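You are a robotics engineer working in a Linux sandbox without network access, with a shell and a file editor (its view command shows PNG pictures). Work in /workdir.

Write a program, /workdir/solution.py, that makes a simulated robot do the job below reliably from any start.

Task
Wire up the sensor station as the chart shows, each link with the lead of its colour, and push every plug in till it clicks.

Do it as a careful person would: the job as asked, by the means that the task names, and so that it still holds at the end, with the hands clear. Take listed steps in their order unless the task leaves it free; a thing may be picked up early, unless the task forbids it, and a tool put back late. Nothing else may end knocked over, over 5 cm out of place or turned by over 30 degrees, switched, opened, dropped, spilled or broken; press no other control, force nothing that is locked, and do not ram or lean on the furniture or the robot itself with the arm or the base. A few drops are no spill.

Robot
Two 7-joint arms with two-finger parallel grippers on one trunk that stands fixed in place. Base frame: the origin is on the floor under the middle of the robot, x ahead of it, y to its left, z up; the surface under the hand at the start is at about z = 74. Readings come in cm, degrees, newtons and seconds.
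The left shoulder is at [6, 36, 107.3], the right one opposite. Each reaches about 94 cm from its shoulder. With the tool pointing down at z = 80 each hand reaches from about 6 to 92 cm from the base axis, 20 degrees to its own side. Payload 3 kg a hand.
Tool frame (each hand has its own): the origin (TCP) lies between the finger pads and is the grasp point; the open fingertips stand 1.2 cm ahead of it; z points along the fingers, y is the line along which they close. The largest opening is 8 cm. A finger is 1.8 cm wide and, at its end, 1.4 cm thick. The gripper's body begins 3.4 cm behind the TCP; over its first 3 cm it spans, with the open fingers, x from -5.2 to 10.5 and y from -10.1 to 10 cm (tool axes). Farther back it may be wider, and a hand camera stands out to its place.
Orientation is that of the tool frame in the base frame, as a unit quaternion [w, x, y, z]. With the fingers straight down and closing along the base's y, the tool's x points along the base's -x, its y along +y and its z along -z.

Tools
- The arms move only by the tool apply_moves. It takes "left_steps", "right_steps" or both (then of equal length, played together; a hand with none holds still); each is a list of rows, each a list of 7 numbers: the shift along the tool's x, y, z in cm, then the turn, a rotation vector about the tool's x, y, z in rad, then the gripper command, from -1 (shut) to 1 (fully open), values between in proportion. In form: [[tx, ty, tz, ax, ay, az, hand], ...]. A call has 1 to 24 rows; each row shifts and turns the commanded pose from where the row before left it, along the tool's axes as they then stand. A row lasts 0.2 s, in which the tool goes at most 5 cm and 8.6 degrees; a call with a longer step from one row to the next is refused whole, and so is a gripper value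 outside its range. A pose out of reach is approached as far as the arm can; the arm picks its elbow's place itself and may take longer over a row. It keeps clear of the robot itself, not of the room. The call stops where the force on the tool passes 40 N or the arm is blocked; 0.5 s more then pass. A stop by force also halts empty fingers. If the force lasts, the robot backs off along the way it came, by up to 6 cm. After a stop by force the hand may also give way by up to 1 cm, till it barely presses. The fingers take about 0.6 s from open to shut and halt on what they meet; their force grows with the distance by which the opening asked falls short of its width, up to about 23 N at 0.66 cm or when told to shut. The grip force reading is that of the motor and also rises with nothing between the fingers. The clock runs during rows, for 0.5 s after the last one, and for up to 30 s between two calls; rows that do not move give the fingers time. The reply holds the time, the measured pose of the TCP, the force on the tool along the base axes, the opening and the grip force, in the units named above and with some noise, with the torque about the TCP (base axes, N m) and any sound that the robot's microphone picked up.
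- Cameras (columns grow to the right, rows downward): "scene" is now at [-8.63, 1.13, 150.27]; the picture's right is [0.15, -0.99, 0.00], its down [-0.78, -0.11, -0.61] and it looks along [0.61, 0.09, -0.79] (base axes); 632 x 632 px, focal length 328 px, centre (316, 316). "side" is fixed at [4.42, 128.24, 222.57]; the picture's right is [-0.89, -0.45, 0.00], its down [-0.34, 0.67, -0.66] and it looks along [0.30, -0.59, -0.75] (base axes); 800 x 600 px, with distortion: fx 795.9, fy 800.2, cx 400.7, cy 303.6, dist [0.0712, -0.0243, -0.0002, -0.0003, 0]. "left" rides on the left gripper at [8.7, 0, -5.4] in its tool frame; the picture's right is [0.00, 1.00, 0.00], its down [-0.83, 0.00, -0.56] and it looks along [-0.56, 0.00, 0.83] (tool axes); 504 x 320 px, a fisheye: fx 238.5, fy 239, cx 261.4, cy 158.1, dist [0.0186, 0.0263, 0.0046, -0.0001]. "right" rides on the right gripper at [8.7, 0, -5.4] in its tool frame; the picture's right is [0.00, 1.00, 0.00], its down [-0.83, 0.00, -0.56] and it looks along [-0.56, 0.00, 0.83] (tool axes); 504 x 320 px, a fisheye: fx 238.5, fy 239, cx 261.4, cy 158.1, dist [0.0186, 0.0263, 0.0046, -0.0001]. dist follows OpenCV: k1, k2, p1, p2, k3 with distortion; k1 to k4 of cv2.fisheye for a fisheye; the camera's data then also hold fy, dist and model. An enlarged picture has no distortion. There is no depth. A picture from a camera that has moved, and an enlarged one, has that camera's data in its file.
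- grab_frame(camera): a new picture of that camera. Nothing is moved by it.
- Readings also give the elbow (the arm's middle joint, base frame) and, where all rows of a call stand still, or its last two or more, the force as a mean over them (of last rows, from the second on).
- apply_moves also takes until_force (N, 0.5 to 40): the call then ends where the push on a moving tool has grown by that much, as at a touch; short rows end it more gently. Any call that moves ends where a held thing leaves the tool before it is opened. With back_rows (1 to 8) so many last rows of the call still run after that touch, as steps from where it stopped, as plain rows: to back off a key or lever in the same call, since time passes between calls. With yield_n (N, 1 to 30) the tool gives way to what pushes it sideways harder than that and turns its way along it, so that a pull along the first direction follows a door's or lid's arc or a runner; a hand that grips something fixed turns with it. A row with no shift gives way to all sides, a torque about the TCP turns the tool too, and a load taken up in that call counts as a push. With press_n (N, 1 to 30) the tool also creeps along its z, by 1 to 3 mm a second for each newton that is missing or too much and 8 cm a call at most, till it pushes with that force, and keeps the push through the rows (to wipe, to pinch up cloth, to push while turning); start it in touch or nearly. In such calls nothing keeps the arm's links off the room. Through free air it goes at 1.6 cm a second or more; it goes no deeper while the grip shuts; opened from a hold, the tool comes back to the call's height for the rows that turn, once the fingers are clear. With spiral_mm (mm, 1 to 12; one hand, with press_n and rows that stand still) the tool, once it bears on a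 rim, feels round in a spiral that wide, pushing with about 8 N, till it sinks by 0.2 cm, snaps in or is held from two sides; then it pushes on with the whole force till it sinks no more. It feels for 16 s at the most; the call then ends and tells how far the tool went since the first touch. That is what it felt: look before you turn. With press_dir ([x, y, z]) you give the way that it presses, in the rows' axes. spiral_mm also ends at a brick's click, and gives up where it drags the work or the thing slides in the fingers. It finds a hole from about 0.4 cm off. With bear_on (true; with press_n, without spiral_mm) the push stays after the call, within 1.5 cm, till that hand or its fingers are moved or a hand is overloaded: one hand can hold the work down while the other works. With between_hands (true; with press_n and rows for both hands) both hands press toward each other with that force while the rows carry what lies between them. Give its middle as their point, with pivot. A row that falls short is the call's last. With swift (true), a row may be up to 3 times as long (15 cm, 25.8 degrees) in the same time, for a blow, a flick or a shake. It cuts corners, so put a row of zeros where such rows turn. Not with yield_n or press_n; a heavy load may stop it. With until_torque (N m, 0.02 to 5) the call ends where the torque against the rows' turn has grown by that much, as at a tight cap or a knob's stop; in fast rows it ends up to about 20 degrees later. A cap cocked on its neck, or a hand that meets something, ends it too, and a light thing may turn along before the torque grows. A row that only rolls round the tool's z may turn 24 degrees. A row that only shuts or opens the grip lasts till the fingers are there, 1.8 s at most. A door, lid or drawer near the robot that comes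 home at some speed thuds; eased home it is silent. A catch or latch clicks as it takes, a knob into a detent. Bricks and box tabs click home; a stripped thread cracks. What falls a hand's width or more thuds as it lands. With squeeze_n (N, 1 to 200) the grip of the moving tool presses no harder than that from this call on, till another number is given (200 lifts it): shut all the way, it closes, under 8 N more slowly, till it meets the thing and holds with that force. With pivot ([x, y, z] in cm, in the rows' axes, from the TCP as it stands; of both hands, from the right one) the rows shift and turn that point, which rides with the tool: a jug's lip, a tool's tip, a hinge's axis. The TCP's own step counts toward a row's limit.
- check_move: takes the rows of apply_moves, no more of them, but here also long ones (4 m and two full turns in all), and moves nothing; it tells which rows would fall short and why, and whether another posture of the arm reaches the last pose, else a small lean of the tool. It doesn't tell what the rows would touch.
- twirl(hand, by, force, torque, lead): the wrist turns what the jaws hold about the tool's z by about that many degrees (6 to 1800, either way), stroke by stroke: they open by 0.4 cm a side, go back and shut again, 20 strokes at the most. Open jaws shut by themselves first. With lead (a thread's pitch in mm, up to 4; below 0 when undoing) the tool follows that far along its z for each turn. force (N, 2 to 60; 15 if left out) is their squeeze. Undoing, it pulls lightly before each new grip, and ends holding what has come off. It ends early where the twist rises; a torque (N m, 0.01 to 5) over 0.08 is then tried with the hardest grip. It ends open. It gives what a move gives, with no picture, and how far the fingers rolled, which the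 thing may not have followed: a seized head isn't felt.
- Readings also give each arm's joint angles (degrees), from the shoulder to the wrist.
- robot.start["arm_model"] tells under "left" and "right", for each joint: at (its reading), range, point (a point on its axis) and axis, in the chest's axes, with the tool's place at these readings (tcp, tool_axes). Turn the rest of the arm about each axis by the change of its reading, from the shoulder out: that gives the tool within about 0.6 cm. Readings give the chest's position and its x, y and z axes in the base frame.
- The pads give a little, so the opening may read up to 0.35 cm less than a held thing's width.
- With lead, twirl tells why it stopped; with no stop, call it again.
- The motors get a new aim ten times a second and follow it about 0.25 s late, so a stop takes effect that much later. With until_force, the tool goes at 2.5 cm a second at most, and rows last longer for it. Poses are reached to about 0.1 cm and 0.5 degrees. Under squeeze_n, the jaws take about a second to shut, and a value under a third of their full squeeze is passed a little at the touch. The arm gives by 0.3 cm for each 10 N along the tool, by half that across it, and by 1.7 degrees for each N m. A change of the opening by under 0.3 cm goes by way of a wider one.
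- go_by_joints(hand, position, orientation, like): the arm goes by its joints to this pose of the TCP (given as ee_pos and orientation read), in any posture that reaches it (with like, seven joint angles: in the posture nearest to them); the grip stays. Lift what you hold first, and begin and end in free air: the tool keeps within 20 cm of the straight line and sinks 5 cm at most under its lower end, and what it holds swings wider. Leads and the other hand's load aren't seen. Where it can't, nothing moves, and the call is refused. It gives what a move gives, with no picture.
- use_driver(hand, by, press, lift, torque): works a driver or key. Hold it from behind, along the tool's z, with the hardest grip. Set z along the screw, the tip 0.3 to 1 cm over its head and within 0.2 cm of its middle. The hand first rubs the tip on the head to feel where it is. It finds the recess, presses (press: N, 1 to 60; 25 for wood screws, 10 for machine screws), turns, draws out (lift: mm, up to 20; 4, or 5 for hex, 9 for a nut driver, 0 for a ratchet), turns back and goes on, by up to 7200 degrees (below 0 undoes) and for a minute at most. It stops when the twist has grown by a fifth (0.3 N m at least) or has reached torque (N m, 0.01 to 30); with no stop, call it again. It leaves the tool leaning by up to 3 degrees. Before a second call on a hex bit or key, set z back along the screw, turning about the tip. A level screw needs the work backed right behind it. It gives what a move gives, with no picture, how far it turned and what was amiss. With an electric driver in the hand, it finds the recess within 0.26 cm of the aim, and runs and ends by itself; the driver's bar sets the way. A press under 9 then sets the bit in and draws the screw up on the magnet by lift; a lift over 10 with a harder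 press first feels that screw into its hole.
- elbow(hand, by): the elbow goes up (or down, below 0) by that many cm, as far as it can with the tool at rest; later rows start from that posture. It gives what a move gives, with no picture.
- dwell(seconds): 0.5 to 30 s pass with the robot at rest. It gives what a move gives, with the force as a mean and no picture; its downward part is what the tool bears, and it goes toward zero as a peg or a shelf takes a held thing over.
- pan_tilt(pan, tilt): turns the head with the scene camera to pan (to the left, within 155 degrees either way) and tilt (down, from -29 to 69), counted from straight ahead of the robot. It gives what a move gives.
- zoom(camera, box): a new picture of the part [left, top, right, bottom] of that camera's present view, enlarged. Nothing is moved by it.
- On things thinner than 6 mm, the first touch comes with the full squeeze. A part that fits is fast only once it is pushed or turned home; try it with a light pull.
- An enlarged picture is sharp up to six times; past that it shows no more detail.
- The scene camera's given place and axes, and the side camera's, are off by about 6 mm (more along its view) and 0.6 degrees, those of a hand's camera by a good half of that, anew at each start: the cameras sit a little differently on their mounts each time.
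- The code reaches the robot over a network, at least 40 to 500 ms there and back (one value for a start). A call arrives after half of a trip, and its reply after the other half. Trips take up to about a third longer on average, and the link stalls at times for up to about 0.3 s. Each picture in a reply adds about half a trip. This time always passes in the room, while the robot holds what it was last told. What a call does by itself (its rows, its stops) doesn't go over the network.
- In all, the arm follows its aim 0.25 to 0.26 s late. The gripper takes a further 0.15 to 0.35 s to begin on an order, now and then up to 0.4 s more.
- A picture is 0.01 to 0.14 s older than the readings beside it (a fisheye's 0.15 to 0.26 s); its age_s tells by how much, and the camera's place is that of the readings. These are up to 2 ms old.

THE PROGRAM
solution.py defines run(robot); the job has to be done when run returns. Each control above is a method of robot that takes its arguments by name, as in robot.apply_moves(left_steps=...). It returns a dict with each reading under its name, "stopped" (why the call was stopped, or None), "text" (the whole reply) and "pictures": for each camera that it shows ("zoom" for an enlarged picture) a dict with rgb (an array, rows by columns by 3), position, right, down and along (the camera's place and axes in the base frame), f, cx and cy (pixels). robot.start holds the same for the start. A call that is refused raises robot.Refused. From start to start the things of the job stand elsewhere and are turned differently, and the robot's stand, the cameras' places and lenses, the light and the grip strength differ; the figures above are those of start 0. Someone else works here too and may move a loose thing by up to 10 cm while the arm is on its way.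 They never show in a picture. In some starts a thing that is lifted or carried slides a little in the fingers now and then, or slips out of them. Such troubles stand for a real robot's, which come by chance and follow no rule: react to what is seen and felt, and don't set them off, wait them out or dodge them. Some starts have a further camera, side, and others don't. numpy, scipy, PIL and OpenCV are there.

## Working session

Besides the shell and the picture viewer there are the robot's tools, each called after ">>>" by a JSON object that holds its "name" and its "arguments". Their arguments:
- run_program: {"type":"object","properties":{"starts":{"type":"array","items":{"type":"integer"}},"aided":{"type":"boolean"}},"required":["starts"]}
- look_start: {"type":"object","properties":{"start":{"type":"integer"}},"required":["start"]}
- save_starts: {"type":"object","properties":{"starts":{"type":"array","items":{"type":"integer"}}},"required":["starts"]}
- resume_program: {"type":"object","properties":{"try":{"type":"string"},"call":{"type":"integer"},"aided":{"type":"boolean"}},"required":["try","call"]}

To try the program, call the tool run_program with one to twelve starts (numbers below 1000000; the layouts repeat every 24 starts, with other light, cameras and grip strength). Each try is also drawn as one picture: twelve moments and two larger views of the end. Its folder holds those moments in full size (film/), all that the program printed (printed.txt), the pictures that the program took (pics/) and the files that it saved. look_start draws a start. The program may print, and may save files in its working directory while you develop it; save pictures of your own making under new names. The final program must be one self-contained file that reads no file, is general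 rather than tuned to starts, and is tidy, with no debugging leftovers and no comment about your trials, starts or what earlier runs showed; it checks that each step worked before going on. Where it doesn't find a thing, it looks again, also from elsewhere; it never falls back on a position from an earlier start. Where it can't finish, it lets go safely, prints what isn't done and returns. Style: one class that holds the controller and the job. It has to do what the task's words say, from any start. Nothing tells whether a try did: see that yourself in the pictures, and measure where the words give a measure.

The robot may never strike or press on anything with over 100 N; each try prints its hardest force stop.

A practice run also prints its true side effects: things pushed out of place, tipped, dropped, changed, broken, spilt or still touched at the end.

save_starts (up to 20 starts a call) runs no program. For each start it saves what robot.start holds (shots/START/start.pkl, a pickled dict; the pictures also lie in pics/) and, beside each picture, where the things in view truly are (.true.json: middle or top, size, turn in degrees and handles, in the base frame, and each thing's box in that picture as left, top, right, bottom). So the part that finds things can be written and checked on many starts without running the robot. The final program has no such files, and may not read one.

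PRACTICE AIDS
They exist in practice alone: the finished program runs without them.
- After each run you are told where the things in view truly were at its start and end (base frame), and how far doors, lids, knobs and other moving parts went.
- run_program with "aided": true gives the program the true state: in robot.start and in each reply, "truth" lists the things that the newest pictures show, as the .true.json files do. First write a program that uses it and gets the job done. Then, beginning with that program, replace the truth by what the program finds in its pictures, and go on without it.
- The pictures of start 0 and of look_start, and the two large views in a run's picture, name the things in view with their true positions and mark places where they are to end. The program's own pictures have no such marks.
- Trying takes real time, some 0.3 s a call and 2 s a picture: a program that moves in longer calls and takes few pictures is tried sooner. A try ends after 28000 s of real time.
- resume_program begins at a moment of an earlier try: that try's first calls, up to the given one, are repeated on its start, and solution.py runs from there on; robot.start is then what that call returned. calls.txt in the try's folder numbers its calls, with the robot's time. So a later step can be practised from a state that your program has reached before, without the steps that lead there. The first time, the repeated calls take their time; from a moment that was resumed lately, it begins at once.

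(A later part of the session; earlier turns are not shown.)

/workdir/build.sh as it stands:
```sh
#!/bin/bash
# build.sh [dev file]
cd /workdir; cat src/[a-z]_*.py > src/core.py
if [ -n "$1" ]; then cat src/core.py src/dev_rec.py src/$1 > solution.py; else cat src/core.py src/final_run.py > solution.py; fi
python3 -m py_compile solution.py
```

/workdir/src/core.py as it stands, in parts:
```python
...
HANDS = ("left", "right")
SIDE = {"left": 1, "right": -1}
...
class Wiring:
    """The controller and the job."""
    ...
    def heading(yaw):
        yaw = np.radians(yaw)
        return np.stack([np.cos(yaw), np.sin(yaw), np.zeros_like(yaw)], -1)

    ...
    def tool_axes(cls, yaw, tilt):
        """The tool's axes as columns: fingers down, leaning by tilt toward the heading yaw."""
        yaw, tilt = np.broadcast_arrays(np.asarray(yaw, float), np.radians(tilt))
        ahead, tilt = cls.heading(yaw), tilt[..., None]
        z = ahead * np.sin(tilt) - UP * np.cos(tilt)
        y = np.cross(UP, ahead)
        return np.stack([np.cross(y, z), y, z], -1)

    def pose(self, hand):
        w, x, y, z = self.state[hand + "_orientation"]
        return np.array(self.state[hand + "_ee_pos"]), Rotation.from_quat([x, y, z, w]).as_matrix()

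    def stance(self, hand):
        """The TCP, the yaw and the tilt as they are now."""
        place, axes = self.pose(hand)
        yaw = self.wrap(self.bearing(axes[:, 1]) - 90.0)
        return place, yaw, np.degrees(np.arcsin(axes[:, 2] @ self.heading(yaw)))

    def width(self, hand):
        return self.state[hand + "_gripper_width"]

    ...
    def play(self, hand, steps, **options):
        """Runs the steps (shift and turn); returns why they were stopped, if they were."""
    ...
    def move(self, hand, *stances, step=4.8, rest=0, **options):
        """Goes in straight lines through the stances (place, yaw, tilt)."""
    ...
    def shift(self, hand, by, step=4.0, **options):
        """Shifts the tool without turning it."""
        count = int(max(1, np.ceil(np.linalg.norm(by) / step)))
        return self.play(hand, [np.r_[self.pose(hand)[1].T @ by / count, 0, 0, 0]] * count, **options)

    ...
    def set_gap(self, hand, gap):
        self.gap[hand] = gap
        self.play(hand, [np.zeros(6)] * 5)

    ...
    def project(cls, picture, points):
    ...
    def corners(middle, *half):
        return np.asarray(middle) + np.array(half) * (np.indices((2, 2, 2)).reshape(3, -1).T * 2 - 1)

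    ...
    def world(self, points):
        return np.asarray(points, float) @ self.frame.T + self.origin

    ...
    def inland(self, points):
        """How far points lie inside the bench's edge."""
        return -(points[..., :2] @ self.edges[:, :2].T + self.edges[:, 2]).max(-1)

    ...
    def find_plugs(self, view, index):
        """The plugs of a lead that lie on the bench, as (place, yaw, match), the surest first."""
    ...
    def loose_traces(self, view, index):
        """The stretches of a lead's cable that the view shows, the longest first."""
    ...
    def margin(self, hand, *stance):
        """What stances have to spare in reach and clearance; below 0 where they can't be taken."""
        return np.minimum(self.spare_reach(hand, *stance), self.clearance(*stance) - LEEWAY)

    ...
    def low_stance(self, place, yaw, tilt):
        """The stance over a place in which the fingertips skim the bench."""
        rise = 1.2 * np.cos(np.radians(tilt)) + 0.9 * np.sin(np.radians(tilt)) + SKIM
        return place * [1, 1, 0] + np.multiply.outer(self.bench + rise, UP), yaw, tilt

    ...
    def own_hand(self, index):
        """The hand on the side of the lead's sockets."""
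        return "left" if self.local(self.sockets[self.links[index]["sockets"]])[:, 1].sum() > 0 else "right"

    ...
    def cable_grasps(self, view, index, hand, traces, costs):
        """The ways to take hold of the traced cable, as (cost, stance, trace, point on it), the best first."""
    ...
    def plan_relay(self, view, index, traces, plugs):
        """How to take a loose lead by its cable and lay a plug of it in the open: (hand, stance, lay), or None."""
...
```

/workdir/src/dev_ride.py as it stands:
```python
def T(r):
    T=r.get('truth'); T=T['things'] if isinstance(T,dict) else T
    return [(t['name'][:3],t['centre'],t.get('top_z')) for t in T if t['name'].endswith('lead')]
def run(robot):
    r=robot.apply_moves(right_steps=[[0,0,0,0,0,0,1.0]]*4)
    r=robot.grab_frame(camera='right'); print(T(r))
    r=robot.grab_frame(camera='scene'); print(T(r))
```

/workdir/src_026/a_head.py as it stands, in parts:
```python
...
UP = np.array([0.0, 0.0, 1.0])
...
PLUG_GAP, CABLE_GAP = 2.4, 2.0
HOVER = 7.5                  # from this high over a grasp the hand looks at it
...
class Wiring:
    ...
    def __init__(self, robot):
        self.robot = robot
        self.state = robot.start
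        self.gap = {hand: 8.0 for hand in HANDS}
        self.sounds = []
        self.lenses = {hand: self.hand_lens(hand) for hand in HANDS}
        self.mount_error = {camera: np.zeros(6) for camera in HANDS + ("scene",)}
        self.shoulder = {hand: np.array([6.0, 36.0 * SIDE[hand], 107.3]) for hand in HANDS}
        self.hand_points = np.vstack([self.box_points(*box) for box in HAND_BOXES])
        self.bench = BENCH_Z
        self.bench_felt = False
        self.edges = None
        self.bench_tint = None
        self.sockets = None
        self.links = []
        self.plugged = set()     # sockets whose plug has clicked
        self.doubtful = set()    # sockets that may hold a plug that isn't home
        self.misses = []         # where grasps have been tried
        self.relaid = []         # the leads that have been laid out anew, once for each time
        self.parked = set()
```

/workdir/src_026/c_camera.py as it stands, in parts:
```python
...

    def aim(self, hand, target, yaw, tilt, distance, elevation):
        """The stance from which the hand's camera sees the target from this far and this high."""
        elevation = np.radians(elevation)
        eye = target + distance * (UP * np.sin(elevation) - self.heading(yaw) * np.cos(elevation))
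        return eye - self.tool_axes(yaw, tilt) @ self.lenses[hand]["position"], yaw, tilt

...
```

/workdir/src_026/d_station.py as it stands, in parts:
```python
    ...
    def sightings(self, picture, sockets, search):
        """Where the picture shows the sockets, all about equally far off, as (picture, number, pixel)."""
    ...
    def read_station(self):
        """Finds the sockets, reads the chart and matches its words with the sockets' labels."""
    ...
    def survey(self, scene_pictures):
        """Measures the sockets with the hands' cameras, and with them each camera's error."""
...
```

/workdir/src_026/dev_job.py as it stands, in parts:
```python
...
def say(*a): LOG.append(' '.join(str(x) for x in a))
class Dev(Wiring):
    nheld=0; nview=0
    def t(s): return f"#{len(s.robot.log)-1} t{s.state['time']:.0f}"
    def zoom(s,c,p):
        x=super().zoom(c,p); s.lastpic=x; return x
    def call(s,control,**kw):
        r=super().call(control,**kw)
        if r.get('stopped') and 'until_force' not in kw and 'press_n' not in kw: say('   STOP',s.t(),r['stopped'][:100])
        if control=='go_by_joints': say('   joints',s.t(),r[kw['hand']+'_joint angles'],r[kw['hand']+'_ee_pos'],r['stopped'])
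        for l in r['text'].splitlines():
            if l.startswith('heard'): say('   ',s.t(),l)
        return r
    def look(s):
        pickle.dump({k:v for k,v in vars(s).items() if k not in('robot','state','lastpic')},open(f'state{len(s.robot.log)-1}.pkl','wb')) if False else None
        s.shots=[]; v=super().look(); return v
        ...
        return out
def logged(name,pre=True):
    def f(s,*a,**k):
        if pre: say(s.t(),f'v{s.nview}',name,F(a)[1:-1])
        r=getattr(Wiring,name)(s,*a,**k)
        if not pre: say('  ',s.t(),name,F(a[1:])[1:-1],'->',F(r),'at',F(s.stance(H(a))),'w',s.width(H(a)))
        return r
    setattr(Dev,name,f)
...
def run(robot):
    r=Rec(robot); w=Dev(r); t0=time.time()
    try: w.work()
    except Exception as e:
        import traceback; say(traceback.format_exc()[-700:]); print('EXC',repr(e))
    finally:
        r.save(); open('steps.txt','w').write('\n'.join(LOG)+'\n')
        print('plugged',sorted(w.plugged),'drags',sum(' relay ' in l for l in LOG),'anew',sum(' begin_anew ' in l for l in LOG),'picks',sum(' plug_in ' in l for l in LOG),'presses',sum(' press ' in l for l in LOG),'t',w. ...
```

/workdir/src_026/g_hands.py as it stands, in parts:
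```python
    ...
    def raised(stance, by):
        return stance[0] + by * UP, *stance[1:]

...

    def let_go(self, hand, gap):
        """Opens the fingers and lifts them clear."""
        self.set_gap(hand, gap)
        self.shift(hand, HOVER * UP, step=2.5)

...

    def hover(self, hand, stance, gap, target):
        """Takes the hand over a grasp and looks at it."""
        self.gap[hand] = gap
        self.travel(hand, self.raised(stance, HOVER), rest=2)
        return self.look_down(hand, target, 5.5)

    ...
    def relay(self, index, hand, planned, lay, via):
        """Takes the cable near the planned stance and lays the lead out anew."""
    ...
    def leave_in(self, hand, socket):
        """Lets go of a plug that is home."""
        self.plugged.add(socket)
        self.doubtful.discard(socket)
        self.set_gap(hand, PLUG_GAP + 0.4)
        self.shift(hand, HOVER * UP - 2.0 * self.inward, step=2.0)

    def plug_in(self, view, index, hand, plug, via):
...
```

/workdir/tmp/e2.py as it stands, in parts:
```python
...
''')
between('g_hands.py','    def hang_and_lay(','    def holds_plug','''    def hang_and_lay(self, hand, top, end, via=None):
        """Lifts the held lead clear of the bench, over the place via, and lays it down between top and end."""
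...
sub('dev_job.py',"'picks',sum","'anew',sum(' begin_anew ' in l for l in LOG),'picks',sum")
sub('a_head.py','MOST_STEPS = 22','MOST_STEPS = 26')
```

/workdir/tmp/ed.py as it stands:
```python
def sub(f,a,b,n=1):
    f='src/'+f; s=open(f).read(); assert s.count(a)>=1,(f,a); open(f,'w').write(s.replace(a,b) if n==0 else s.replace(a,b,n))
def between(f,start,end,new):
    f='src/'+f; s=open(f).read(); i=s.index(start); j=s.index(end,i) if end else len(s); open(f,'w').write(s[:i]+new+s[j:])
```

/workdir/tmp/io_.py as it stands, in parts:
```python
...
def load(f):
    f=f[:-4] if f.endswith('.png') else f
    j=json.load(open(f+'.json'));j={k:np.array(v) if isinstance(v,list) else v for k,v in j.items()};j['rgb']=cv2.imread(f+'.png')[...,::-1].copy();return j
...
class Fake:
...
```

>>> {"name": "resume_program", "arguments": {"try": "026_start150", "call": 76, "aided": true}}

```text
start 150: the program ran to its end; ended at 213 s after 3 calls; force stops 0; side effects: none; picture: runs/027_start150/film.png
truly, at the start (base frame, cm): orange lead middle [57.8, 57.8, 74.3]; orange plug middle [71.6, 58.1, 74.7], turned 82.0 degrees; orange plug middle [71.0, 53.7, 74.7], turned 82.0 degrees; grey lead middle [73.4, 42.3, 74.3]; grey plug middle [86.3, 47.0, 74.7], turned 101.0 degrees; grey plug middle [87.1, 42.7, 74.7], turned 101.0 degrees; purple lead middle [69.1, -19.6, 74.3]; purple plug middle [82.9, -20.4, 74.7], turned 74.0 degrees; purple plug middle [81.7, -24.6, 74.7], turned 73.0 degrees; green lead middle [70.4, -33.6, 74.3]; green plug middle [83.9, -31.1, 74.7], turned 91.0 degrees; green plug middle [84.0, -35.5, 74.7], turned 91.0 degrees
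truly, at the end (base frame, cm): orange lead middle [57.8, 57.8, 74.3]; orange plug middle [71.6, 58.1, 74.7], turned 82.0 degrees; orange plug middle [71.0, 53.7, 74.7], turned 82.0 degrees; grey lead middle [73.4, 42.3, 74.3]; grey plug middle [86.3, 47.0, 74.7], turned 101.0 degrees; grey plug middle [87.1, 42.7, 74.7], turned 101.0 degrees; purple lead middle [62.1, -33.0, 74.6]; purple plug middle [70.8, -30.0, 74.8], turned 59.0 degrees; purple plug middle [78.0, -36.4, 74.8], turned 83.0 degrees; green lead middle [65.8, -28.2, 74.7]; green plug middle [79.7, -34.2, 74.7], turned -107.0 degrees; green plug middle [76.0, -31.4, 74.7], turned -124.0 degrees
[('ora', [57.8, 57.8, 74.3], 74.7), ('gre', [73.4, 42.3, 74.3], 74.7), ('pur', [62.1, -33.0, 74.6], 75.6), ('gre', [65.8, -28.2, 74.7], 75.5)]
[('ora', [57.8, 57.8, 74.3], 74.7), ('gre', [73.4, 42.3, 74.3], 74.7), ('pur', [62.1, -33.0, 74.6], 75.6), ('gre', [65.8, -28.2, 74.7], 75.5)]
```

```bash
cd /workdir && cat > tmp/fb2.py <<'E'
import sys; sys.path[:0]=['/workdir/src','/workdir/tmp']
from rv import *
def tips(w,hand,pic):
    light=cv2.GaussianBlur(pic['rgb'].max(-1).astype(np.float32),(0,0),0.7); out=[]
    for side in (-1,1):
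        hull=cv2.convexHull(w.project(w.lenses[hand],w.corners([0,4.35*side,0.3],1.0,0.7,1.1)).astype(np.int32))
        zone=cv2.fillConvexPoly(np.zeros(light.shape,np.uint8),hull,1)>0
        lev=np.percentile(light[zone],25)
        m=cv2.erode((zone&(light<1.5*lev+10)).astype(np.uint8),np.ones((3,3),np.uint8))>0
        out.append((zone,m,lev))
    return out
ims=[]
for n in range(24):
    w=Wiring(Fake(n))
    hand=HANDS[n%2]; p=w.state['pictures'][hand]; im=p['rgb'][...,::-1].copy(); o=tips(w,hand,p)
    for z,m,l in o:
        im[cv2.morphologyEx(z.astype(np.uint8),cv2.MORPH_GRADIENT,np.ones((2,2),np.uint8))>0]=(255,0,0)
        im[cv2.morphologyEx(m.astype(np.uint8),cv2.MORPH_GRADIENT,np.ones((2,2),np.uint8))>0]=(0,255,255)
    print(n,[(int(m.sum()),int(l)) for z,m,l in o],end='; ')
    ims.append(np.hstack([im[205:290,115:200],im[205:290,325:410]]))
cv2.imwrite('tmp/a.png',cv2.resize(np.vstack([np.hstack(ims[i:i+4]) for i in range(0,24,4)]),None,fx=2,fy=2,interpolation=cv2.INTER_NEAREST))
E
python3 tmp/fb2.py; cat src/d_station.py | sed -n 120,200p
```

```text
0 [(1231, 56), (1813, 59)]; 1 [(1377, 55), (1266, 56)]; 2 [(1247, 50), (1180, 56)]; 3 [(1076, 51), (1062, 54)]; 4 [(1314, 51), (1376, 55)]; 5 [(1149, 52), (1117, 53)]; 6 [(1158, 53), (1219, 59)]; 7 [(1476, 56), (1193, 58)]; 8 [(1137, 54), (1173, 57)]; 9 [(1450, 47), (1256, 50)]; 10 [(1348, 54), (1066, 57)]; 11 [(1292, 52), (1219, 52)]; 12 [(1090, 51), (899, 54)]; 13 [(1311, 44), (1305, 46)]; 14 [(1134, 52), (1165, 55)]; 15 [(1343, 42), (1314, 42)]; 16 [(1128, 59), (1163, 60)]; 17 [(1268, 42), (1142, 44)]; 18 [(1570, 39), (1078, 44)]; 19 [(1165, 49), (1318, 53)]; 20 [(1168, 54), (1198, 55)]; 21 [(1222, 65), (1178, 64)]; 22 [(1302, 44), (1324, 46)]; 23 [(1314, 42), (1095, 47)];             word = self.word_image(cv2.warpPerspective(rgb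, flat, (240, 100))[12:-12, 7:-7])
            boxes.append((quad[:2].mean(0), quad[2:].mean(0), word))
        links = []
        for _, start, first_word in sorted(boxes, key=lambda box: box[1][1]):
            for end, _, second_word in boxes:
                if end[0] - start[0] < 20:
                    continue
                line = start + np.linspace(0.1, 0.9, 40)[:, None] * (end - start) + 0.5
                band = line[:, None] + np.arange(-3, 4)[:, None] * [0, 1]
                shade = self.sample(darkest / np.maximum(paper, 1), band)
                if np.mean(shade.min(1) < 0.88) > 0.95:
                    colour = np.median(self.sample(rgb, band[:, shade.mean(0).argmin()]), 0)
                    links.append({"words": (first_word, second_word), "colour": colour})
        return links

    def read_station(self):
        """Finds the sockets, reads the chart and matches its words with the sockets' labels."""
        self.park()
        for attempt, head in enumerate(((5.0, 42.0), (15.0, 36.0), (-5.0, 48.0))):
            self.turn_head(*head)
            sockets = self.socket_row([self.zoom("scene", self.corners([70, y, 78], 6, 22, 1))
                                       for y in (-28, 10, 48)])
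            if len(sockets) < 2:
                continue
            self.set_sockets(sockets)
            margin = 2.0 + 5.0 * attempt
            chart = [[u, v * (self.solids[4, 1, 1] + margin), z] for v in (-1, 1)
                     for u, z in ((14, BENCH_Z + 8 - margin), (36, BENCH_Z + 34 + margin))]
            links = self.chart_links(self.zoom("scene", self.world(chart)))
            if not links or 2 * len(links) != len(sockets):
                continue
            pictures = [self.zoom("scene", part[:, None] + self.corners([0, 0, 0], 1, 4, 3))
                        for part in np.array_split(sockets, 2)]
            labels = [self.word_image(self.colours_at(pictures, self.plane(
                socket + 2.55 * self.across + 3.3 * UP, -self.across, -UP, (5.1, 2.0), 0.025))) for socket in sockets]
            words = [word for link in links for word in link["words"]]
            alike = np.array([[np.sum(word * label) for label in labels] for word in words])
            rows, chosen = linear_sum_assignment(-alike)
            if alike[rows, chosen].min() > 0.45:
                self.links = [{"sockets": [int(s) for s in pair], "colour": link["colour"]}
                              for link, pair in zip(links, chosen.reshape(-1, 2))]
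                return pictures
        raise RuntimeError("the chart and the sockets' labels could not be read")

    def adjust(self, found, sockets, socket_doubt, camera_doubt):
        """The camera's error and the sockets' places that best explain the sightings."""
        def misfit(x):
            places = sockets + x[6:].reshape(-1, 3)
            parts = [(self.project(self.corrected(picture, x[:6]), places[index]) - pixel) / (0.002 * picture["f"])
                     for picture, index, pixel in found]
            shifts = (places - sockets) / socket_doubt
            return np.concatenate(parts + [x[:6] / camera_doubt, shifts.mean(0), 3.0 * np.diff(shifts, axis=0).ravel()])

        x = least_squares(misfit, np.zeros(6 + sockets.size), loss="soft_l1", x_scale="jac").x
        return x[:6], sockets + x[6:].reshape(-1, 3)

    def survey(self, scene_pictures):
        """Measures the sockets with the hands' cameras, and with them each camera's error."""
        sockets = self.sockets.copy()
        views = ((0, 15, 30, 40), (0, 22, 21, 28), (-30, 15, 23, 42), (30, 15, 23, 42), (0, 0, 23, 54),
                 (-15, 20, 26, 35), (15, 20, 26, 35), (0, 10, 27, 48))
        for hand, part in zip(("right", "left"), np.array_split(np.arange(len(sockets)), 2)):
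            found, rough = [], self.sockets[part]
            for count, (yaw, *view) in enumerate(views, 1):
                self.move(hand, self.aim(hand, sockets[part].mean(0), self.facing + yaw, *view), rest=2)
                picture = self.zoom(hand, sockets[part][:, None] + self.corners([0, 0, 0], 1, 5 if count < 3 else 3, 2))
                found += self.sightings(picture, sockets[part], 4.5)
                error, sockets[part] = self.adjust(found, rough, 3.0, [0.3, 0.3, 0.5, 0.006, 0.006, 0.006])
                fewest = np.bincount([number for _, number, _ in found], minlength=len(part)).min()
                if count >= 5 and fewest >= 4:
                    break
            if fewest < 2:
                raise RuntimeError(f"the {hand} hand's camera does not find the sockets")
            self.mount_error[hand] = error
            self.park()
        found = [sighting for picture in scene_pictures for sighting in self.sightings(picture, self.sockets, 1.0)]
        self.mount_error["scene"], _ = self.adjust(found, sockets, 0.01, [0.6, 0.6, 1.0, 0.01, 0.01, 0.01])
        self.set_sockets(sockets)
```

View /workdir/tmp/a.png

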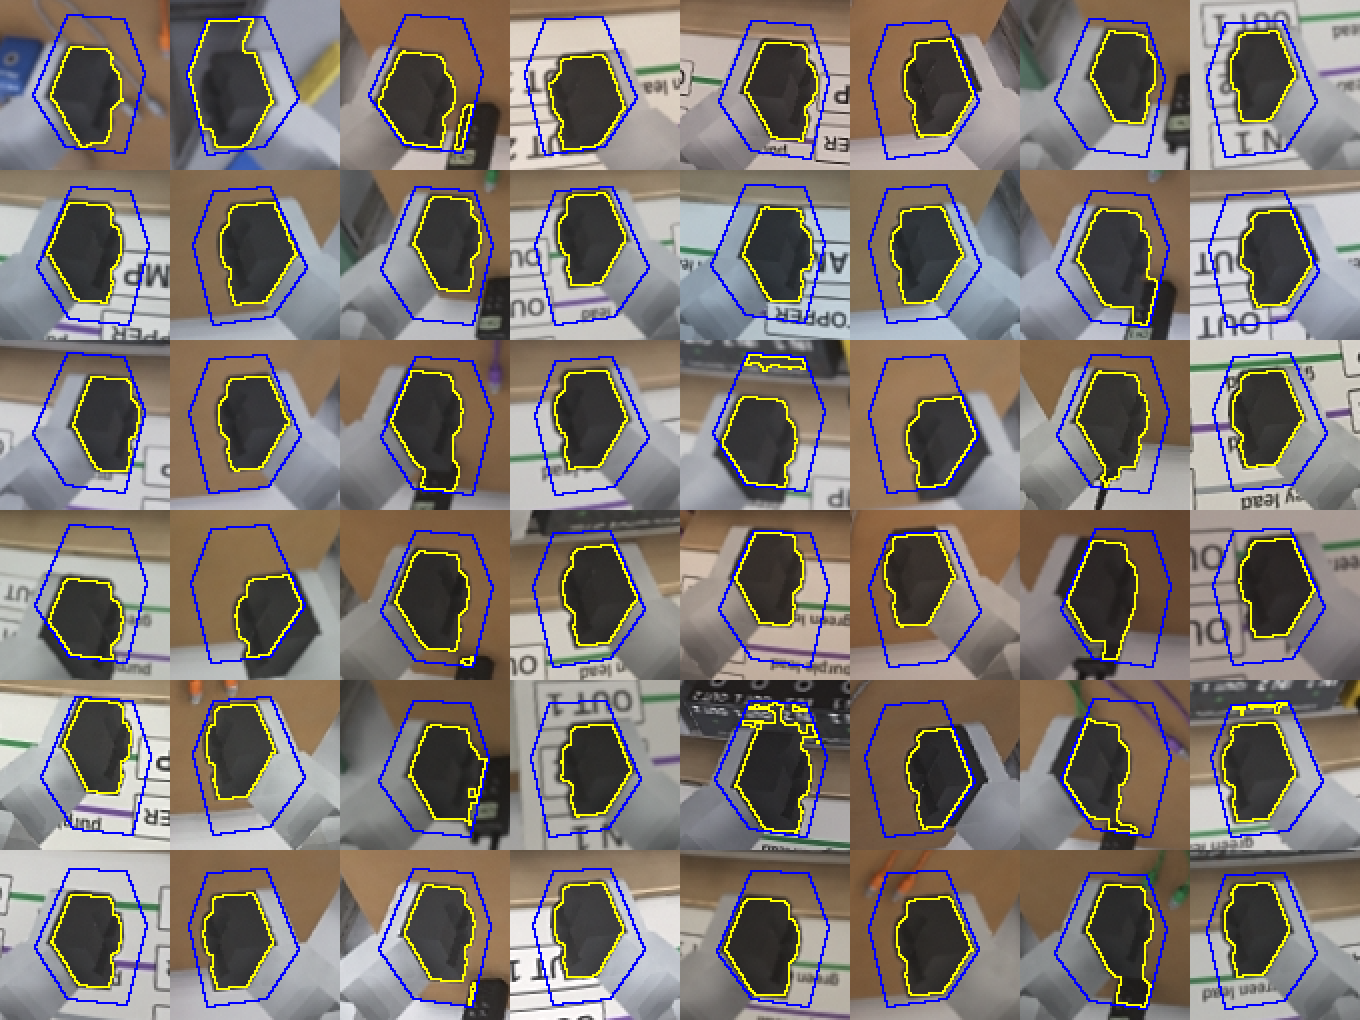

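```bash
cd /workdir && python3 - <<'E'
import sys; sys.path[:0]=['tmp']
from ed import *
sub('a_head.py',"""        self.shoulder =""","""        self.tips = {hand: True for hand in HANDS}    # the pixels in which a hand's camera sees its fingertips
        self.shoulder =""")
sub('c_camera.py',"""    def aim(self""","""    def black_tips(self, hand):
        \"\"\"For each finger, the pixels round its tip that look black, with the fingers open for a plug.\"\"\"
        if self.gap[hand] != PLUG_GAP:
            self.set_gap(hand, PLUG_GAP)
        rgb = self.call("grab_frame", camera=hand)["pictures"][hand]["rgb"]
        light = cv2.GaussianBlur(rgb.max(-1).astype(np.float32), (0, 0), 0.7)
        zones = np.zeros((2, *light.shape), np.uint8)
        for zone, side in zip(zones, (-1, 1)):
            box = self.corners([0.0, side * (PLUG_GAP / 2 + 0.5), 0.3], 1.4, 0.9, 1.4)
            cv2.fillConvexPoly(zone, cv2.convexHull(self.project(self.lenses[hand], box).astype(np.int32)), 1)
        black = np.median(light[zones.any(0) & np.any(self.tips[hand], 0) & (light < np.median(light[zones.any(0)]))])
        return (zones > 0) & (light < 1.5 * black + 8.0)

    def hooked(self, hand):
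        \"\"\"The side, along the tool's y, of the finger that has a cable behind its tip; 0 if neither has.\"\"\"
        covered = [cv2.erode(np.uint8(tip & ~black), np.ones((3, 3), np.uint8)).sum() / max(tip.sum(), 1)
                   for tip, black in zip(self.tips[hand], self.black_tips(hand))]
        return (2 * np.argmax(covered) - 1) * (max(covered) > 0.02)

    def aim(self""")
sub('d_station.py',"""                found += self.sightings(picture, sockets[part], 4.5)
""","""                found += self.sightings(picture, sockets[part], 4.5)
                self.tips[hand] = self.tips[hand] & self.black_tips(hand)
""")
between('g_hands.py',"    def let_go(self","    def hover(self","""    def lower(self, hand, rise, onward):
        \"\"\"Takes the hand down to the nearest free stretch of the bench from which it can shift onward.\"\"\"
        place, yaw, tilt = self.stance(hand)
        dx, dy = (x.ravel() for x in np.meshgrid(*[np.arange(-24.0, 25.0, 2.0)] * 2))
        lows, _, _ = self.raised(self.low_stance(place + np.c_[dx, dy, 0 * dx], yaw, tilt), rise)
        spare = np.min([np.minimum(self.margin(hand, places, yaw + 0 * dx, tilt) - 2.5, self.inland(places) - 8.0)
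                        for places in (lows, lows + onward)], 0)
        low = lows[np.argmin(np.hypot(dx, dy) - 20.0 * np.minimum(spare, 0.0))]
        self.move(hand, (np.r_[low[:2], max(place[2], low[2])], yaw, tilt), step=1.0, until_force=6.0)
        self.shift(hand, (low[2] - self.pose(hand)[0][2]) * UP, step=0.5, until_force=4.0)

    def let_go(self, hand, gap, back=0.0):
        \"\"\"Opens the fingers and lifts them clear; a cable that stays on one of them is stripped off sideways.\"\"\"
        self.set_gap(hand, gap)
        self.shift(hand, HOVER * UP - back * self.inward, step=2.5)
        for _ in range(3):
            side = self.hooked(hand)
            if not side:
                return
            sweep = 10.0 * side * self.heading(self.stance(hand)[1] + 90.0)
            self.gap[hand] = 8.0
            self.lower(hand, 1.6, sweep)
            self.shift(hand, sweep, step=2.0, until_force=4.0)
            self.shift(hand, HOVER * UP, step=2.5)

    def put_down(self, hand):
        \"\"\"Lowers what the hand holds to the bench and lets go of it.\"\"\"
        self.lower(hand, 0.5, np.zeros(3))
        self.let_go(hand, 7.0)

""")
sub('g_hands.py',"""        self.set_gap(hand, PLUG_GAP + 0.4)
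        self.shift(hand, HOVER * UP - 2.0 * self.inward, step=2.0)
""","""        self.let_go(hand, PLUG_GAP + 0.4, back=2.0)
""")
sub('c_camera.py',"""        black = np.median(light[zones.any(0) & np.any(self.tips[hand], 0) & (light < np.median(light[zones.any(0)]))])
        return (zones > 0) & (light < 1.5 * black + 8.0)
""","""        zones = (zones > 0) & self.tips[hand]
        return zones & (light < 1.5 * np.percentile(light[zones.any(0)], 20) + 12.0)
""")
sub('d_station.py',"self.tips[hand] = self.tips[hand] & self.black_tips(hand)","self.tips[hand] = self.black_tips(hand)")
s=open('src/dev_job.py').read()
s=s.replace("def logged(name","""    def black_tips(s,hand):
        s.lastblack=super().black_tips(hand); return s.lastblack
    def hooked(s,hand):
        out=super().hooked(hand); T=s.robot.last.get('truth') or []; T=T['things'] if isinstance(T,dict) else T; pl=s.pose(hand)[0]
        cov=[round(float(cv2.erode(np.uint8(t&~b),np.ones((3,3),np.uint8)).sum()/max(t.sum(),1)),3) for t,b in zip(s.tips[hand],s.lastblack)]
        top=[(t['name'][:4],round(t['top_z']-pl[2],1)) for t in T if t['name'].endswith('lead') and t['top_z']>pl[2]-2]
        s.nhook+=1
        if out or top or max(cov)>0.003: pickle.dump(dict(rgb=s.robot.last['pictures'][hand]['rgb'],tips=s.tips[hand],black=s.lastblack,cov=cov,top=top),open(f'hook{s.nhook:02d}.pkl','wb'))
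        say('   hook',s.t(),s.nhook,'->',out,cov,top); return out
def logged(name""").replace("nheld=0;","nheld=0; nhook=0;")
open('src/dev_job.py','w').write(s)
open('src/dev_ride.py','w').write(s.replace("def run(robot):","""class Rig(Dev):
    def put_down(s,hand):
        if s.width(hand)<0.1 or s.gap[hand]>0: return super().put_down(hand)
        s.lower(hand,3.0+s.k%3,np.zeros(3))
        s.gap[hand]=1.2
        s.play(hand,[np.zeros(6)]*1)
        s.shift(hand,(s.low_stance(*s.stance(hand))[0][2]+0.3-s.pose(hand)[0][2])*UP,step=1.5)
        s.set_gap(hand,0.0); say('   provoked w',s.width(hand))
        s.shift(hand,2*UP)
        s.let_go(hand,2.4 if s.k%2 else 5.0)
    def wire(s):
        s.survey(s.read_station())
        for s.k in range(4):
            view=s.look()
            for index in np.roll(range(4),-s.k):
                tr=s.loose_traces(view,index); pl=s.find_plugs(view,index)[:2]
                if plan:=s.plan_relay(view,index,tr,pl):
                    s.relay(index,*plan,None); break
def run(robot):""").replace("w=Dev(r)","w=Rig(r)"))
E
./build.sh dev_ride.py; sed -n '/def black_tips/,/def aim/p' src/c_camera.py
```

```text
    def black_tips(self, hand):
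        """For each finger, the pixels round its tip that look black, with the fingers open for a plug."""
        if self.gap[hand] != PLUG_GAP:
            self.set_gap(hand, PLUG_GAP)
        rgb = self.call("grab_frame", camera=hand)["pictures"][hand]["rgb"]
        light = cv2.GaussianBlur(rgb.max(-1).astype(np.float32), (0, 0), 0.7)
        zones = np.zeros((2, *light.shape), np.uint8)
        for zone, side in zip(zones, (-1, 1)):
            box = self.corners([0.0, side * (PLUG_GAP / 2 + 0.5), 0.3], 1.4, 0.9, 1.4)
            cv2.fillConvexPoly(zone, cv2.convexHull(self.project(self.lenses[hand], box).astype(np.int32)), 1)
        zones = (zones > 0) & self.tips[hand]
        return zones & (light < 1.5 * np.percentile(light[zones.any(0)], 20) + 12.0)

    def hooked(self, hand):
        """The side, along the tool's y, of the finger that has a cable behind its tip; 0 if neither has."""
        covered = [cv2.erode(np.uint8(tip & ~black), np.ones((3, 3), np.uint8)).sum() / max(tip.sum(), 1)
                   for tip, black in zip(self.tips[hand], self.black_tips(hand))]
        return (2 * np.argmax(covered) - 1) * (max(covered) > 0.02)

    def aim(self, hand, target, yaw, tilt, distance, elevation):
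```

>>> {"name": "run_program", "arguments": {"starts": [168,169,170,172,174,175], "aided": true}}

```text
start 168: the program ran to its end; ended at 302 s after 153 calls; force stops 0; side effects: none; picture: runs/028_start168/film.png
truly, at the start (base frame, cm): orange lead middle [53.9, 57.6, 74.2]; orange plug middle [67.6, 58.2, 74.7], turned 84.0 degrees; orange plug middle [67.1, 54.0, 74.7], turned 84.0 degrees; grey lead middle [69.8, 42.9, 74.3]; grey plug middle [81.8, 49.5, 74.7], turned 110.0 degrees; grey plug middle [83.3, 45.3, 74.7], turned 109.0 degrees; purple lead middle [70.2, -26.0, 74.3]; purple plug middle [82.1, -19.1, 74.7], turned 113.0 degrees; purple plug middle [83.7, -23.1, 74.7], turned 110.0 degrees; green lead middle [61.5, -34.7, 74.3]; green plug middle [74.8, -32.6, 74.7], turned 94.0 degrees; green plug middle [75.0, -34.2, 74.7], turned 97.0 degrees
truly, at the end (base frame, cm): orange lead middle [66.4, 58.2, 74.3]; orange plug middle [84.8, 55.8, 74.8], turned 67.0 degrees; orange plug middle [63.1, 42.0, 74.8], turned 28.0 degrees; grey lead middle [60.9, 43.6, 74.5]; grey plug middle [64.4, 26.3, 74.9], turned -147.0 degrees; grey plug middle [78.0, 50.5, 74.8], turned -77.0 degrees; purple lead middle [62.0, -32.7, 74.4]; purple plug middle [77.4, -39.0, 74.8], turned -100.0 degrees; purple plug middle [70.6, -32.5, 74.8], turned -133.0 degrees; green lead middle [64.2, -30.9, 74.7]; green plug middle [79.0, -36.3, 74.8], turned -103.0 degrees; green plug middle [74.4, -32.1, 74.8], turned -119.0 degrees
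The station is wired as the chart shows; every plug has clicked.
plugged [] drags 4 anew 0 picks 0 presses 0 t 302.5 real 627

start 169: the program ran to its end; ended at 323 s after 161 calls; force stops 0; side effects: none; picture: runs/028_start169/film.png
truly, at the start (base frame, cm): orange lead middle [58.2, 46.6, 74.3]; orange plug middle [71.8, 48.6, 74.7], turned 89.0 degrees; orange plug middle [71.7, 44.2, 74.7], turned 89.0 degrees; grey lead middle [79.6, 29.4, 74.3]; grey plug middle [92.0, 33.5, 74.7], turned 111.0 degrees; grey plug middle [93.6, 29.4, 74.7], turned 111.0 degrees; purple lead middle [58.5, -36.4, 74.3]; purple plug middle [71.6, -32.3, 74.7], turned 98.0 degrees; purple plug middle [72.2, -36.7, 74.7], turned 98.0 degrees; green lead middle [67.5, -48.9, 74.3]; green plug middle [79.5, -42.2, 74.7], turned 110.0 degrees; green plug middle [81.0, -46.4, 74.7], turned 110.0 degrees; wiring chart middle [94.4, 0.0, 95.3], turned -90.0 degrees
truly, at the end (base frame, cm): orange lead middle [70.5, 47.8, 74.3]; orange plug middle [90.4, 49.1, 74.8], turned 83.0 degrees; orange plug middle [65.1, 30.8, 74.8], turned 26.0 degrees; grey lead middle [60.9, 40.7, 74.7]; grey plug middle [64.7, 28.3, 74.8], turned 33.0 degrees; grey plug middle [74.0, 49.1, 74.8], turned 133.0 degrees; purple lead middle [64.8, -45.5, 74.4]; purple plug middle [82.3, -48.3, 74.8], turned -84.0 degrees; purple plug middle [67.3, -28.7, 74.8], turned -33.0 degrees; green lead middle [56.6, -33.8, 74.4]; green plug middle [65.4, -22.6, 74.8], turned 84.0 degrees; green plug middle [71.2, -45.0, 74.8], turned 50.0 degrees
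The station is wired as the chart shows; every plug has clicked.
plugged [] drags 4 anew 0 picks 0 presses 0 t 323.0 real 657

start 170: the program ran to its end; ended at 340 s after 161 calls; force stops 0; side effects: none; picture: runs/028_start170/film.png
truly, at the start (base frame, cm): orange lead middle [61.1, 67.5, 74.3]; orange plug middle [73.6, 61.7, 74.7], turned 56.0 degrees; orange plug middle [71.1, 58.0, 74.7], turned 56.0 degrees; grey lead middle [76.5, 47.1, 74.3]; grey plug middle [88.4, 54.1, 74.7], turned 111.0 degrees; grey plug middle [90.0, 49.9, 74.7], turned 111.0 degrees; purple lead middle [61.3, -9.8, 74.3]; purple plug middle [74.5, -13.6, 74.7], turned 65.0 degrees; purple plug middle [72.6, -17.6, 74.7], turned 65.0 degrees; green lead middle [77.9, -25.5, 74.3]; green plug middle [91.0, -21.2, 74.7], turned 99.0 degrees; green plug middle [91.7, -25.5, 74.7], turned 99.0 degrees
truly, at the end (base frame, cm): orange lead middle [65.8, 51.7, 74.3]; orange plug middle [83.9, 56.8, 74.8], turned 99.0 degrees; orange plug middle [70.5, 39.8, 74.8], turned 96.0 degrees; grey lead middle [67.1, 57.0, 74.7]; grey plug middle [66.5, 36.2, 74.8], turned -153.0 degrees; grey plug middle [83.2, 71.1, 74.8], turned -59.0 degrees; purple lead middle [58.5, -25.8, 74.7]; purple plug middle [73.3, -30.7, 74.8], turned -92.0 degrees; purple plug middle [69.2, -18.9, 74.8], turned -107.0 degrees; green lead middle [67.0, -27.8, 74.4]; green plug middle [85.6, -30.3, 74.8], turned -98.0 degrees; green plug middle [70.3, -22.2, 74.8], turned -131.0 degrees
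The station is wired as the chart shows; every plug has clicked.
plugged [] drags 4 anew 0 picks 0 presses 0 t 339.5 real 676

start 172: the program ran to its end; ended at 317 s after 161 calls; force stops 0; side effects: none; picture: runs/028_start172/film.png
truly, at the start (base frame, cm): orange lead middle [61.0, 59.8, 74.3]; orange plug middle [73.7, 54.5, 74.7], turned 58.0 degrees; orange plug middle [71.3, 50.7, 74.7], turned 58.0 degrees; grey lead middle [66.9, 34.4, 74.3]; grey plug middle [80.2, 38.2, 74.7], turned 97.0 degrees; grey plug middle [80.7, 33.8, 74.7], turned 97.0 degrees; purple lead middle [76.8, -28.2, 74.3]; purple plug middle [90.1, -24.8, 74.7], turned 95.0 degrees; purple plug middle [90.5, -29.2, 74.7], turned 95.0 degrees; green lead middle [64.5, -41.4, 74.3]; green plug middle [76.5, -34.7, 74.7], turned 110.0 degrees; green plug middle [78.0, -38.8, 74.7], turned 110.0 degrees
truly, at the end (base frame, cm): orange lead middle [60.9, 51.3, 74.3]; orange plug middle [76.1, 46.9, 74.8], turned 63.0 degrees; orange plug middle [66.9, 39.3, 74.8], turned 54.0 degrees; grey lead middle [65.7, 48.3, 74.9]; grey plug middle [78.2, 50.4, 74.8], turned -81.0 degrees; grey plug middle [79.4, 47.5, 74.8], turned -104.0 degrees; purple lead middle [59.1, -41.4, 74.5]; purple plug middle [74.4, -40.5, 74.8], turned -71.0 degrees; purple plug middle [68.0, -35.5, 74.8], turned -118.0 degrees; green lead middle [63.4, -40.6, 74.5]; green plug middle [67.3, -28.7, 74.8], turned 96.0 degrees; green plug middle [81.9, -43.6, 74.8], turned 82.0 degrees
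The station is wired as the chart shows; every plug has clicked.
plugged [] drags 4 anew 0 picks 0 presses 0 t 317.2 real 649

start 174: the program ran to its end; ended at 329 s after 166 calls; force stops 0; side effects: none; picture: runs/028_start174/film.png
truly, at the start (base frame, cm): orange lead middle [57.8, 57.8, 74.3]; orange plug middle [71.6, 58.1, 74.7], turned 82.0 degrees; orange plug middle [71.0, 53.7, 74.7], turned 82.0 degrees; grey lead middle [73.4, 42.3, 74.3]; grey plug middle [86.3, 47.0, 74.7], turned 101.0 degrees; grey plug middle [87.1, 42.7, 74.7], turned 101.0 degrees; purple lead middle [69.1, -19.6, 74.3]; purple plug middle [82.9, -20.4, 74.7], turned 74.0 degrees; purple plug middle [81.7, -24.6, 74.7], turned 73.0 degrees; green lead middle [70.4, -33.6, 74.3]; green plug middle [83.9, -31.1, 74.7], turned 91.0 degrees; green plug middle [84.0, -35.5, 74.7], turned 91.0 degrees; wiring chart middle [94.5, 10.4, 95.3], turned -88.0 degrees
truly, at the end (base frame, cm): orange lead middle [59.9, 56.4, 74.3]; orange plug middle [76.8, 59.1, 74.8], turned 90.0 degrees; orange plug middle [66.6, 44.7, 74.8], turned 84.0 degrees; grey lead middle [62.7, 44.4, 75.1]; grey plug middle [67.2, 27.7, 74.7], turned -147.0 degrees; grey plug middle [79.5, 49.6, 74.8], turned -89.0 degrees; purple lead middle [65.8, -32.6, 74.5]; purple plug middle [79.7, -39.9, 74.8], turned -107.0 degrees; purple plug middle [77.7, -32.2, 74.7], turned -103.0 degrees; green lead middle [66.6, -29.7, 74.4]; green plug middle [78.9, -30.9, 74.7], turned 77.0 degrees; green plug middle [80.4, -34.5, 74.7], turned 73.0 degrees
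The station is wired as the chart shows; every plug has clicked.
plugged [] drags 4 anew 0 picks 0 presses 0 t 329.4 real 737

start 175: the program ran to its end; ended at 337 s after 157 calls; force stops 0; side effects: none; picture: runs/028_start175/film.png
truly, at the start (base frame, cm): orange lead middle [68.7, 45.7, 74.3]; orange plug middle [78.6, 55.1, 74.7], turned 120.0 degrees; orange plug middle [81.2, 51.5, 74.7], turned 126.0 degrees; grey lead middle [60.8, 43.3, 74.5]; grey plug middle [75.3, 43.5, 74.8], turned 83.0 degrees; grey plug middle [72.8, 37.3, 74.7], turned 82.0 degrees; purple lead middle [76.7, -21.0, 74.3]; purple plug middle [88.1, -16.3, 74.7], turned 91.0 degrees; purple plug middle [91.6, -20.2, 74.7], turned 100.0 degrees; green lead middle [75.0, -28.4, 74.4]; green plug middle [87.8, -33.6, 74.7], turned 60.0 degrees; green plug middle [85.5, -37.3, 74.7], turned 58.0 degrees
truly, at the end (base frame, cm): orange lead middle [59.2, 49.6, 74.5]; orange plug middle [65.3, 34.2, 74.8], turned -139.0 degrees; orange plug middle [75.7, 54.2, 74.8], turned -88.0 degrees; grey lead middle [65.5, 48.5, 74.5]; grey plug middle [70.4, 41.1, 74.8], turned -58.0 degrees; grey plug middle [83.8, 52.8, 74.8], turned -80.0 degrees; purple lead middle [61.9, -26.0, 74.6]; purple plug middle [71.4, -38.8, 74.8], turned -131.0 degrees; purple plug middle [74.5, -28.0, 74.8], turned -126.0 degrees; green lead middle [54.9, -26.7, 75.5]; green plug middle [67.8, -28.2, 74.8], turned -104.0 degrees; green plug middle [66.2, -30.0, 74.8], turned -134.0 degrees
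The station is wired as the chart shows; every plug has clicked.
plugged [] drags 4 anew 0 picks 0 presses 0 t 336.8 real 696
```

```bash
cd /workdir; for r in runs/028_*; do echo == $r; grep -E "provoked|hook" $r/steps.txt | tr '\n' ' ' | sed 's/provoked/\nprov/g; s/  */ /g'; echo; done; cat > tmp/hk.py <<'E'
import sys,glob,pickle,cv2,numpy as np
ims=[]
for a in sys.argv[1:]:
  for f in sorted(glob.glob(f'runs/{a}*/hook*.pkl')):
    d=pickle.load(open(f,'rb')); im=d['rgb'][...,::-1].copy(); im=cv2.resize(im[170:320,170:350],None,fx=1.4,fy=1.4)
    m=cv2.resize(np.uint8(d['tips'].any(0))[170:320,170:350],None,fx=1.4,fy=1.4,interpolation=cv2.INTER_NEAREST)
    im[cv2.morphologyEx(m,cv2.MORPH_GRADIENT,np.ones((2,2),np.uint8))>0]=(0,255,255)
    cv2.putText(im,f"{f.split('/')[1][-3:]}:{f[-6:-4]} {d['cov']}",(2,12),0,.4,(0,0,255),1); cv2.putText(im,str(d['top']),(2,26),0,.4,(0,0,255),1); ims.append(im)
ims=ims[:30]
while len(ims)%6: ims.append(ims[0]*0)
cv2.imwrite('tmp/a.png',np.vstack([np.hstack(ims[i:i+6]) for i in range(0,len(ims),6)]))
E
python3 tmp/hk.py 028
```

```text
== runs/028_start168
 
prov w 0.0 hook #75 t119 1 -> 0 [0.0, 0.0] [] 
prov w 0.01 hook #100 t180 2 -> 0 [0.0, 0.0] [] 
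prov w 0.01 hook #126 t241 3 -> 0 [0.0, 0.0] [] 
prov w 0.21 hook #152 t299 4 -> 0 [0.0, 0.0] [] 
== runs/028_start169
 
prov w 0.0 hook #74 t116 1 -> 0 [0.0, 0.0] [] 
prov w 0.37 hook #103 t188 2 -> 0 [0.0, 0.0] [] 
prov w 0.0 hook #135 t261 3 -> 0 [0.0, 0.0] [] 
prov w 0.0 hook #160 t319 4 -> 0 [0.0, 0.0] [] 
== runs/028_start170
 
prov w 0.26 hook #73 t125 1 -> 0 [0.0, 0.0] [] 
prov w 0.03 hook #101 t195 2 -> 0 [0.0, 0.0] [] 
prov w 0.0 hook #130 t266 3 -> 0 [0.0, 0.0] [] 
prov w 0.01 hook #159 t334 4 -> 0 [0.0, 0.0] [] 
== runs/028_start172
 
prov w 0.01 hook #77 t122 1 -> 0 [0.0, 0.0] [] 
prov w 0.0 hook #104 t180 2 -> 0 [0.0, 0.0] [] 
prov w 0.03 hook #134 t248 3 -> 0 [0.0, 0.0] [] 
prov w 0.18 hook #160 t314 4 -> 0 [0.0, 0.0] [] 
== runs/028_start174
 
prov w 0.35 hook #75 t117 1 -> 0 [0.0, 0.0] [] 
prov w 0.36 hook #102 t185 2 -> 1 [0.0, 0.075] [('grey', np.float64(2.2))] hook #108 t199 3 -> 0 [0.0, 0.0] [] 
prov w 0.01 hook #136 t262 4 -> 0 [0.0, 0.0] [] 
prov w 0.0 hook #165 t326 5 -> 0 [0.0, 0.0] [] 
== runs/028_start175
 
prov w 0.02 hook #72 t126 1 -> 0 [0.0, 0.0] [] 
prov w 0.0 hook #100 t193 2 -> 0 [0.0, 0.0] [] 
prov w 0.0 hook #128 t258 3 -> 0 [0.0, 0.0] [] 
prov w 0.14 hook #156 t333 4 -> 0 [0.0, 0.0] [] 
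```

View /workdir/tmp/a.png

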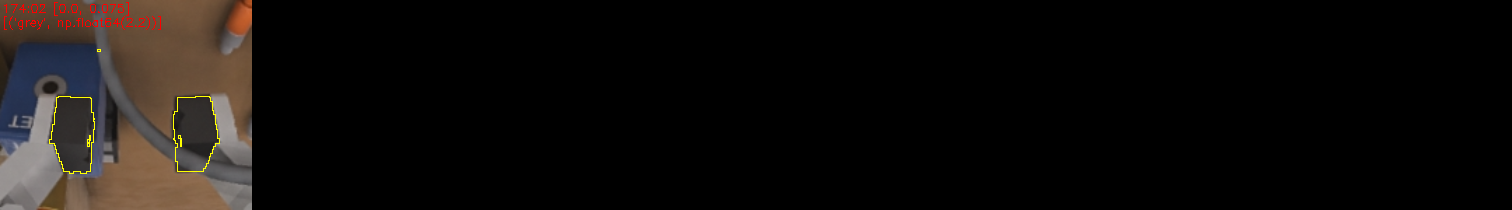

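```bash
cd /workdir && python3 - <<'E'
import sys; sys.path[:0]=['tmp']
from ed import *
sub('c_camera.py',"max(covered) > 0.02","max(covered) > 0.01")
s=open('src/dev_job.py').read()
open('src/dev_ride.py','w').write(s.replace("def run(robot):","""class Rig(Dev):
    def hang_and_lay(s,hand,lay,via):
        st=s.stance(hand); v=42*SIDE[hand]
        s.move(hand,s.raised(st,10),(s.world([-8,v,120]),0.,20.),(s.world([-8,v,120]),0.,80.),step=3.0)
        s.play(hand,[np.r_[0,0,0,0,.14,0]]*5); say('   axis',s.pose(hand)[1][:,2])
        s.set_gap(hand,2.4)
        s.play(hand,[np.r_[0,0,0,0,-.14,0]]*5)
        s.move(hand,(s.world([0,v,118]),0.,10.),(s.world([0,v,105]),0.,10.),(s.world([-9,v,78]),0.,10.),step=3.0)
    def put_down(s,hand): s.let_go(hand,2.4)
    def plan_lay(s,view,index,hand,stance,near,ahead): return (-3*abs(near-26),[stance])
    def wire(s):
        s.survey(s.read_station())
        for s.k in range(4):
            view=s.look()
            for index in np.roll(range(4),-s.k):
                tr=[t for t in s.loose_traces(view,index) if len(t)>30]; hand=s.own_hand(index)
                g=s.cable_grasps(view,index,hand,tr,[2*np.abs(np.arange(len(t))-len(t)/2) for t in tr])
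                if g: s.relay(index,hand,g[0][1],[g[0][1]],None); break
def run(robot):""").replace("w=Dev(r)","w=Rig(r)"))
E
./build.sh dev_ride.py; python3 - <<'E'
import sys; sys.path[:0]=['/workdir/src']
from core import *
a=Wiring.tool_axes(0.,80.); print((a@Rotation.from_rotvec([0,.7,0]).as_matrix())[:,2])
E
```

```text
[ 0.64135529  0.         -0.76724403]
```

```bash
cd /workdir && python3 - <<'E'
s=open('src/dev_ride.py').read()
s=s.replace("[np.r_[0,0,0,0,.14,0]]*5); say","[np.r_[0,0,0,0,-.141,0]]*5); say").replace("[np.r_[0,0,0,0,-.14,0]]*5)\n","[np.r_[0,0,0,0,.141,0]]*5)\n")
open('src/dev_ride.py','w').write(s)
E
./build.sh dev_ride.py; grep -n "141" solution.py
```

```text
1112:            fit *= edge(*rim(rears, 0.73 * size, side * np.arange(85.0, 141.0, 5.0)))
1372:        s.play(hand,[np.r_[0,0,0,0,-.141,0]]*5); say('   axis',s.pose(hand)[1][:,2])
1374:        s.play(hand,[np.r_[0,0,0,0,.141,0]]*5)
```

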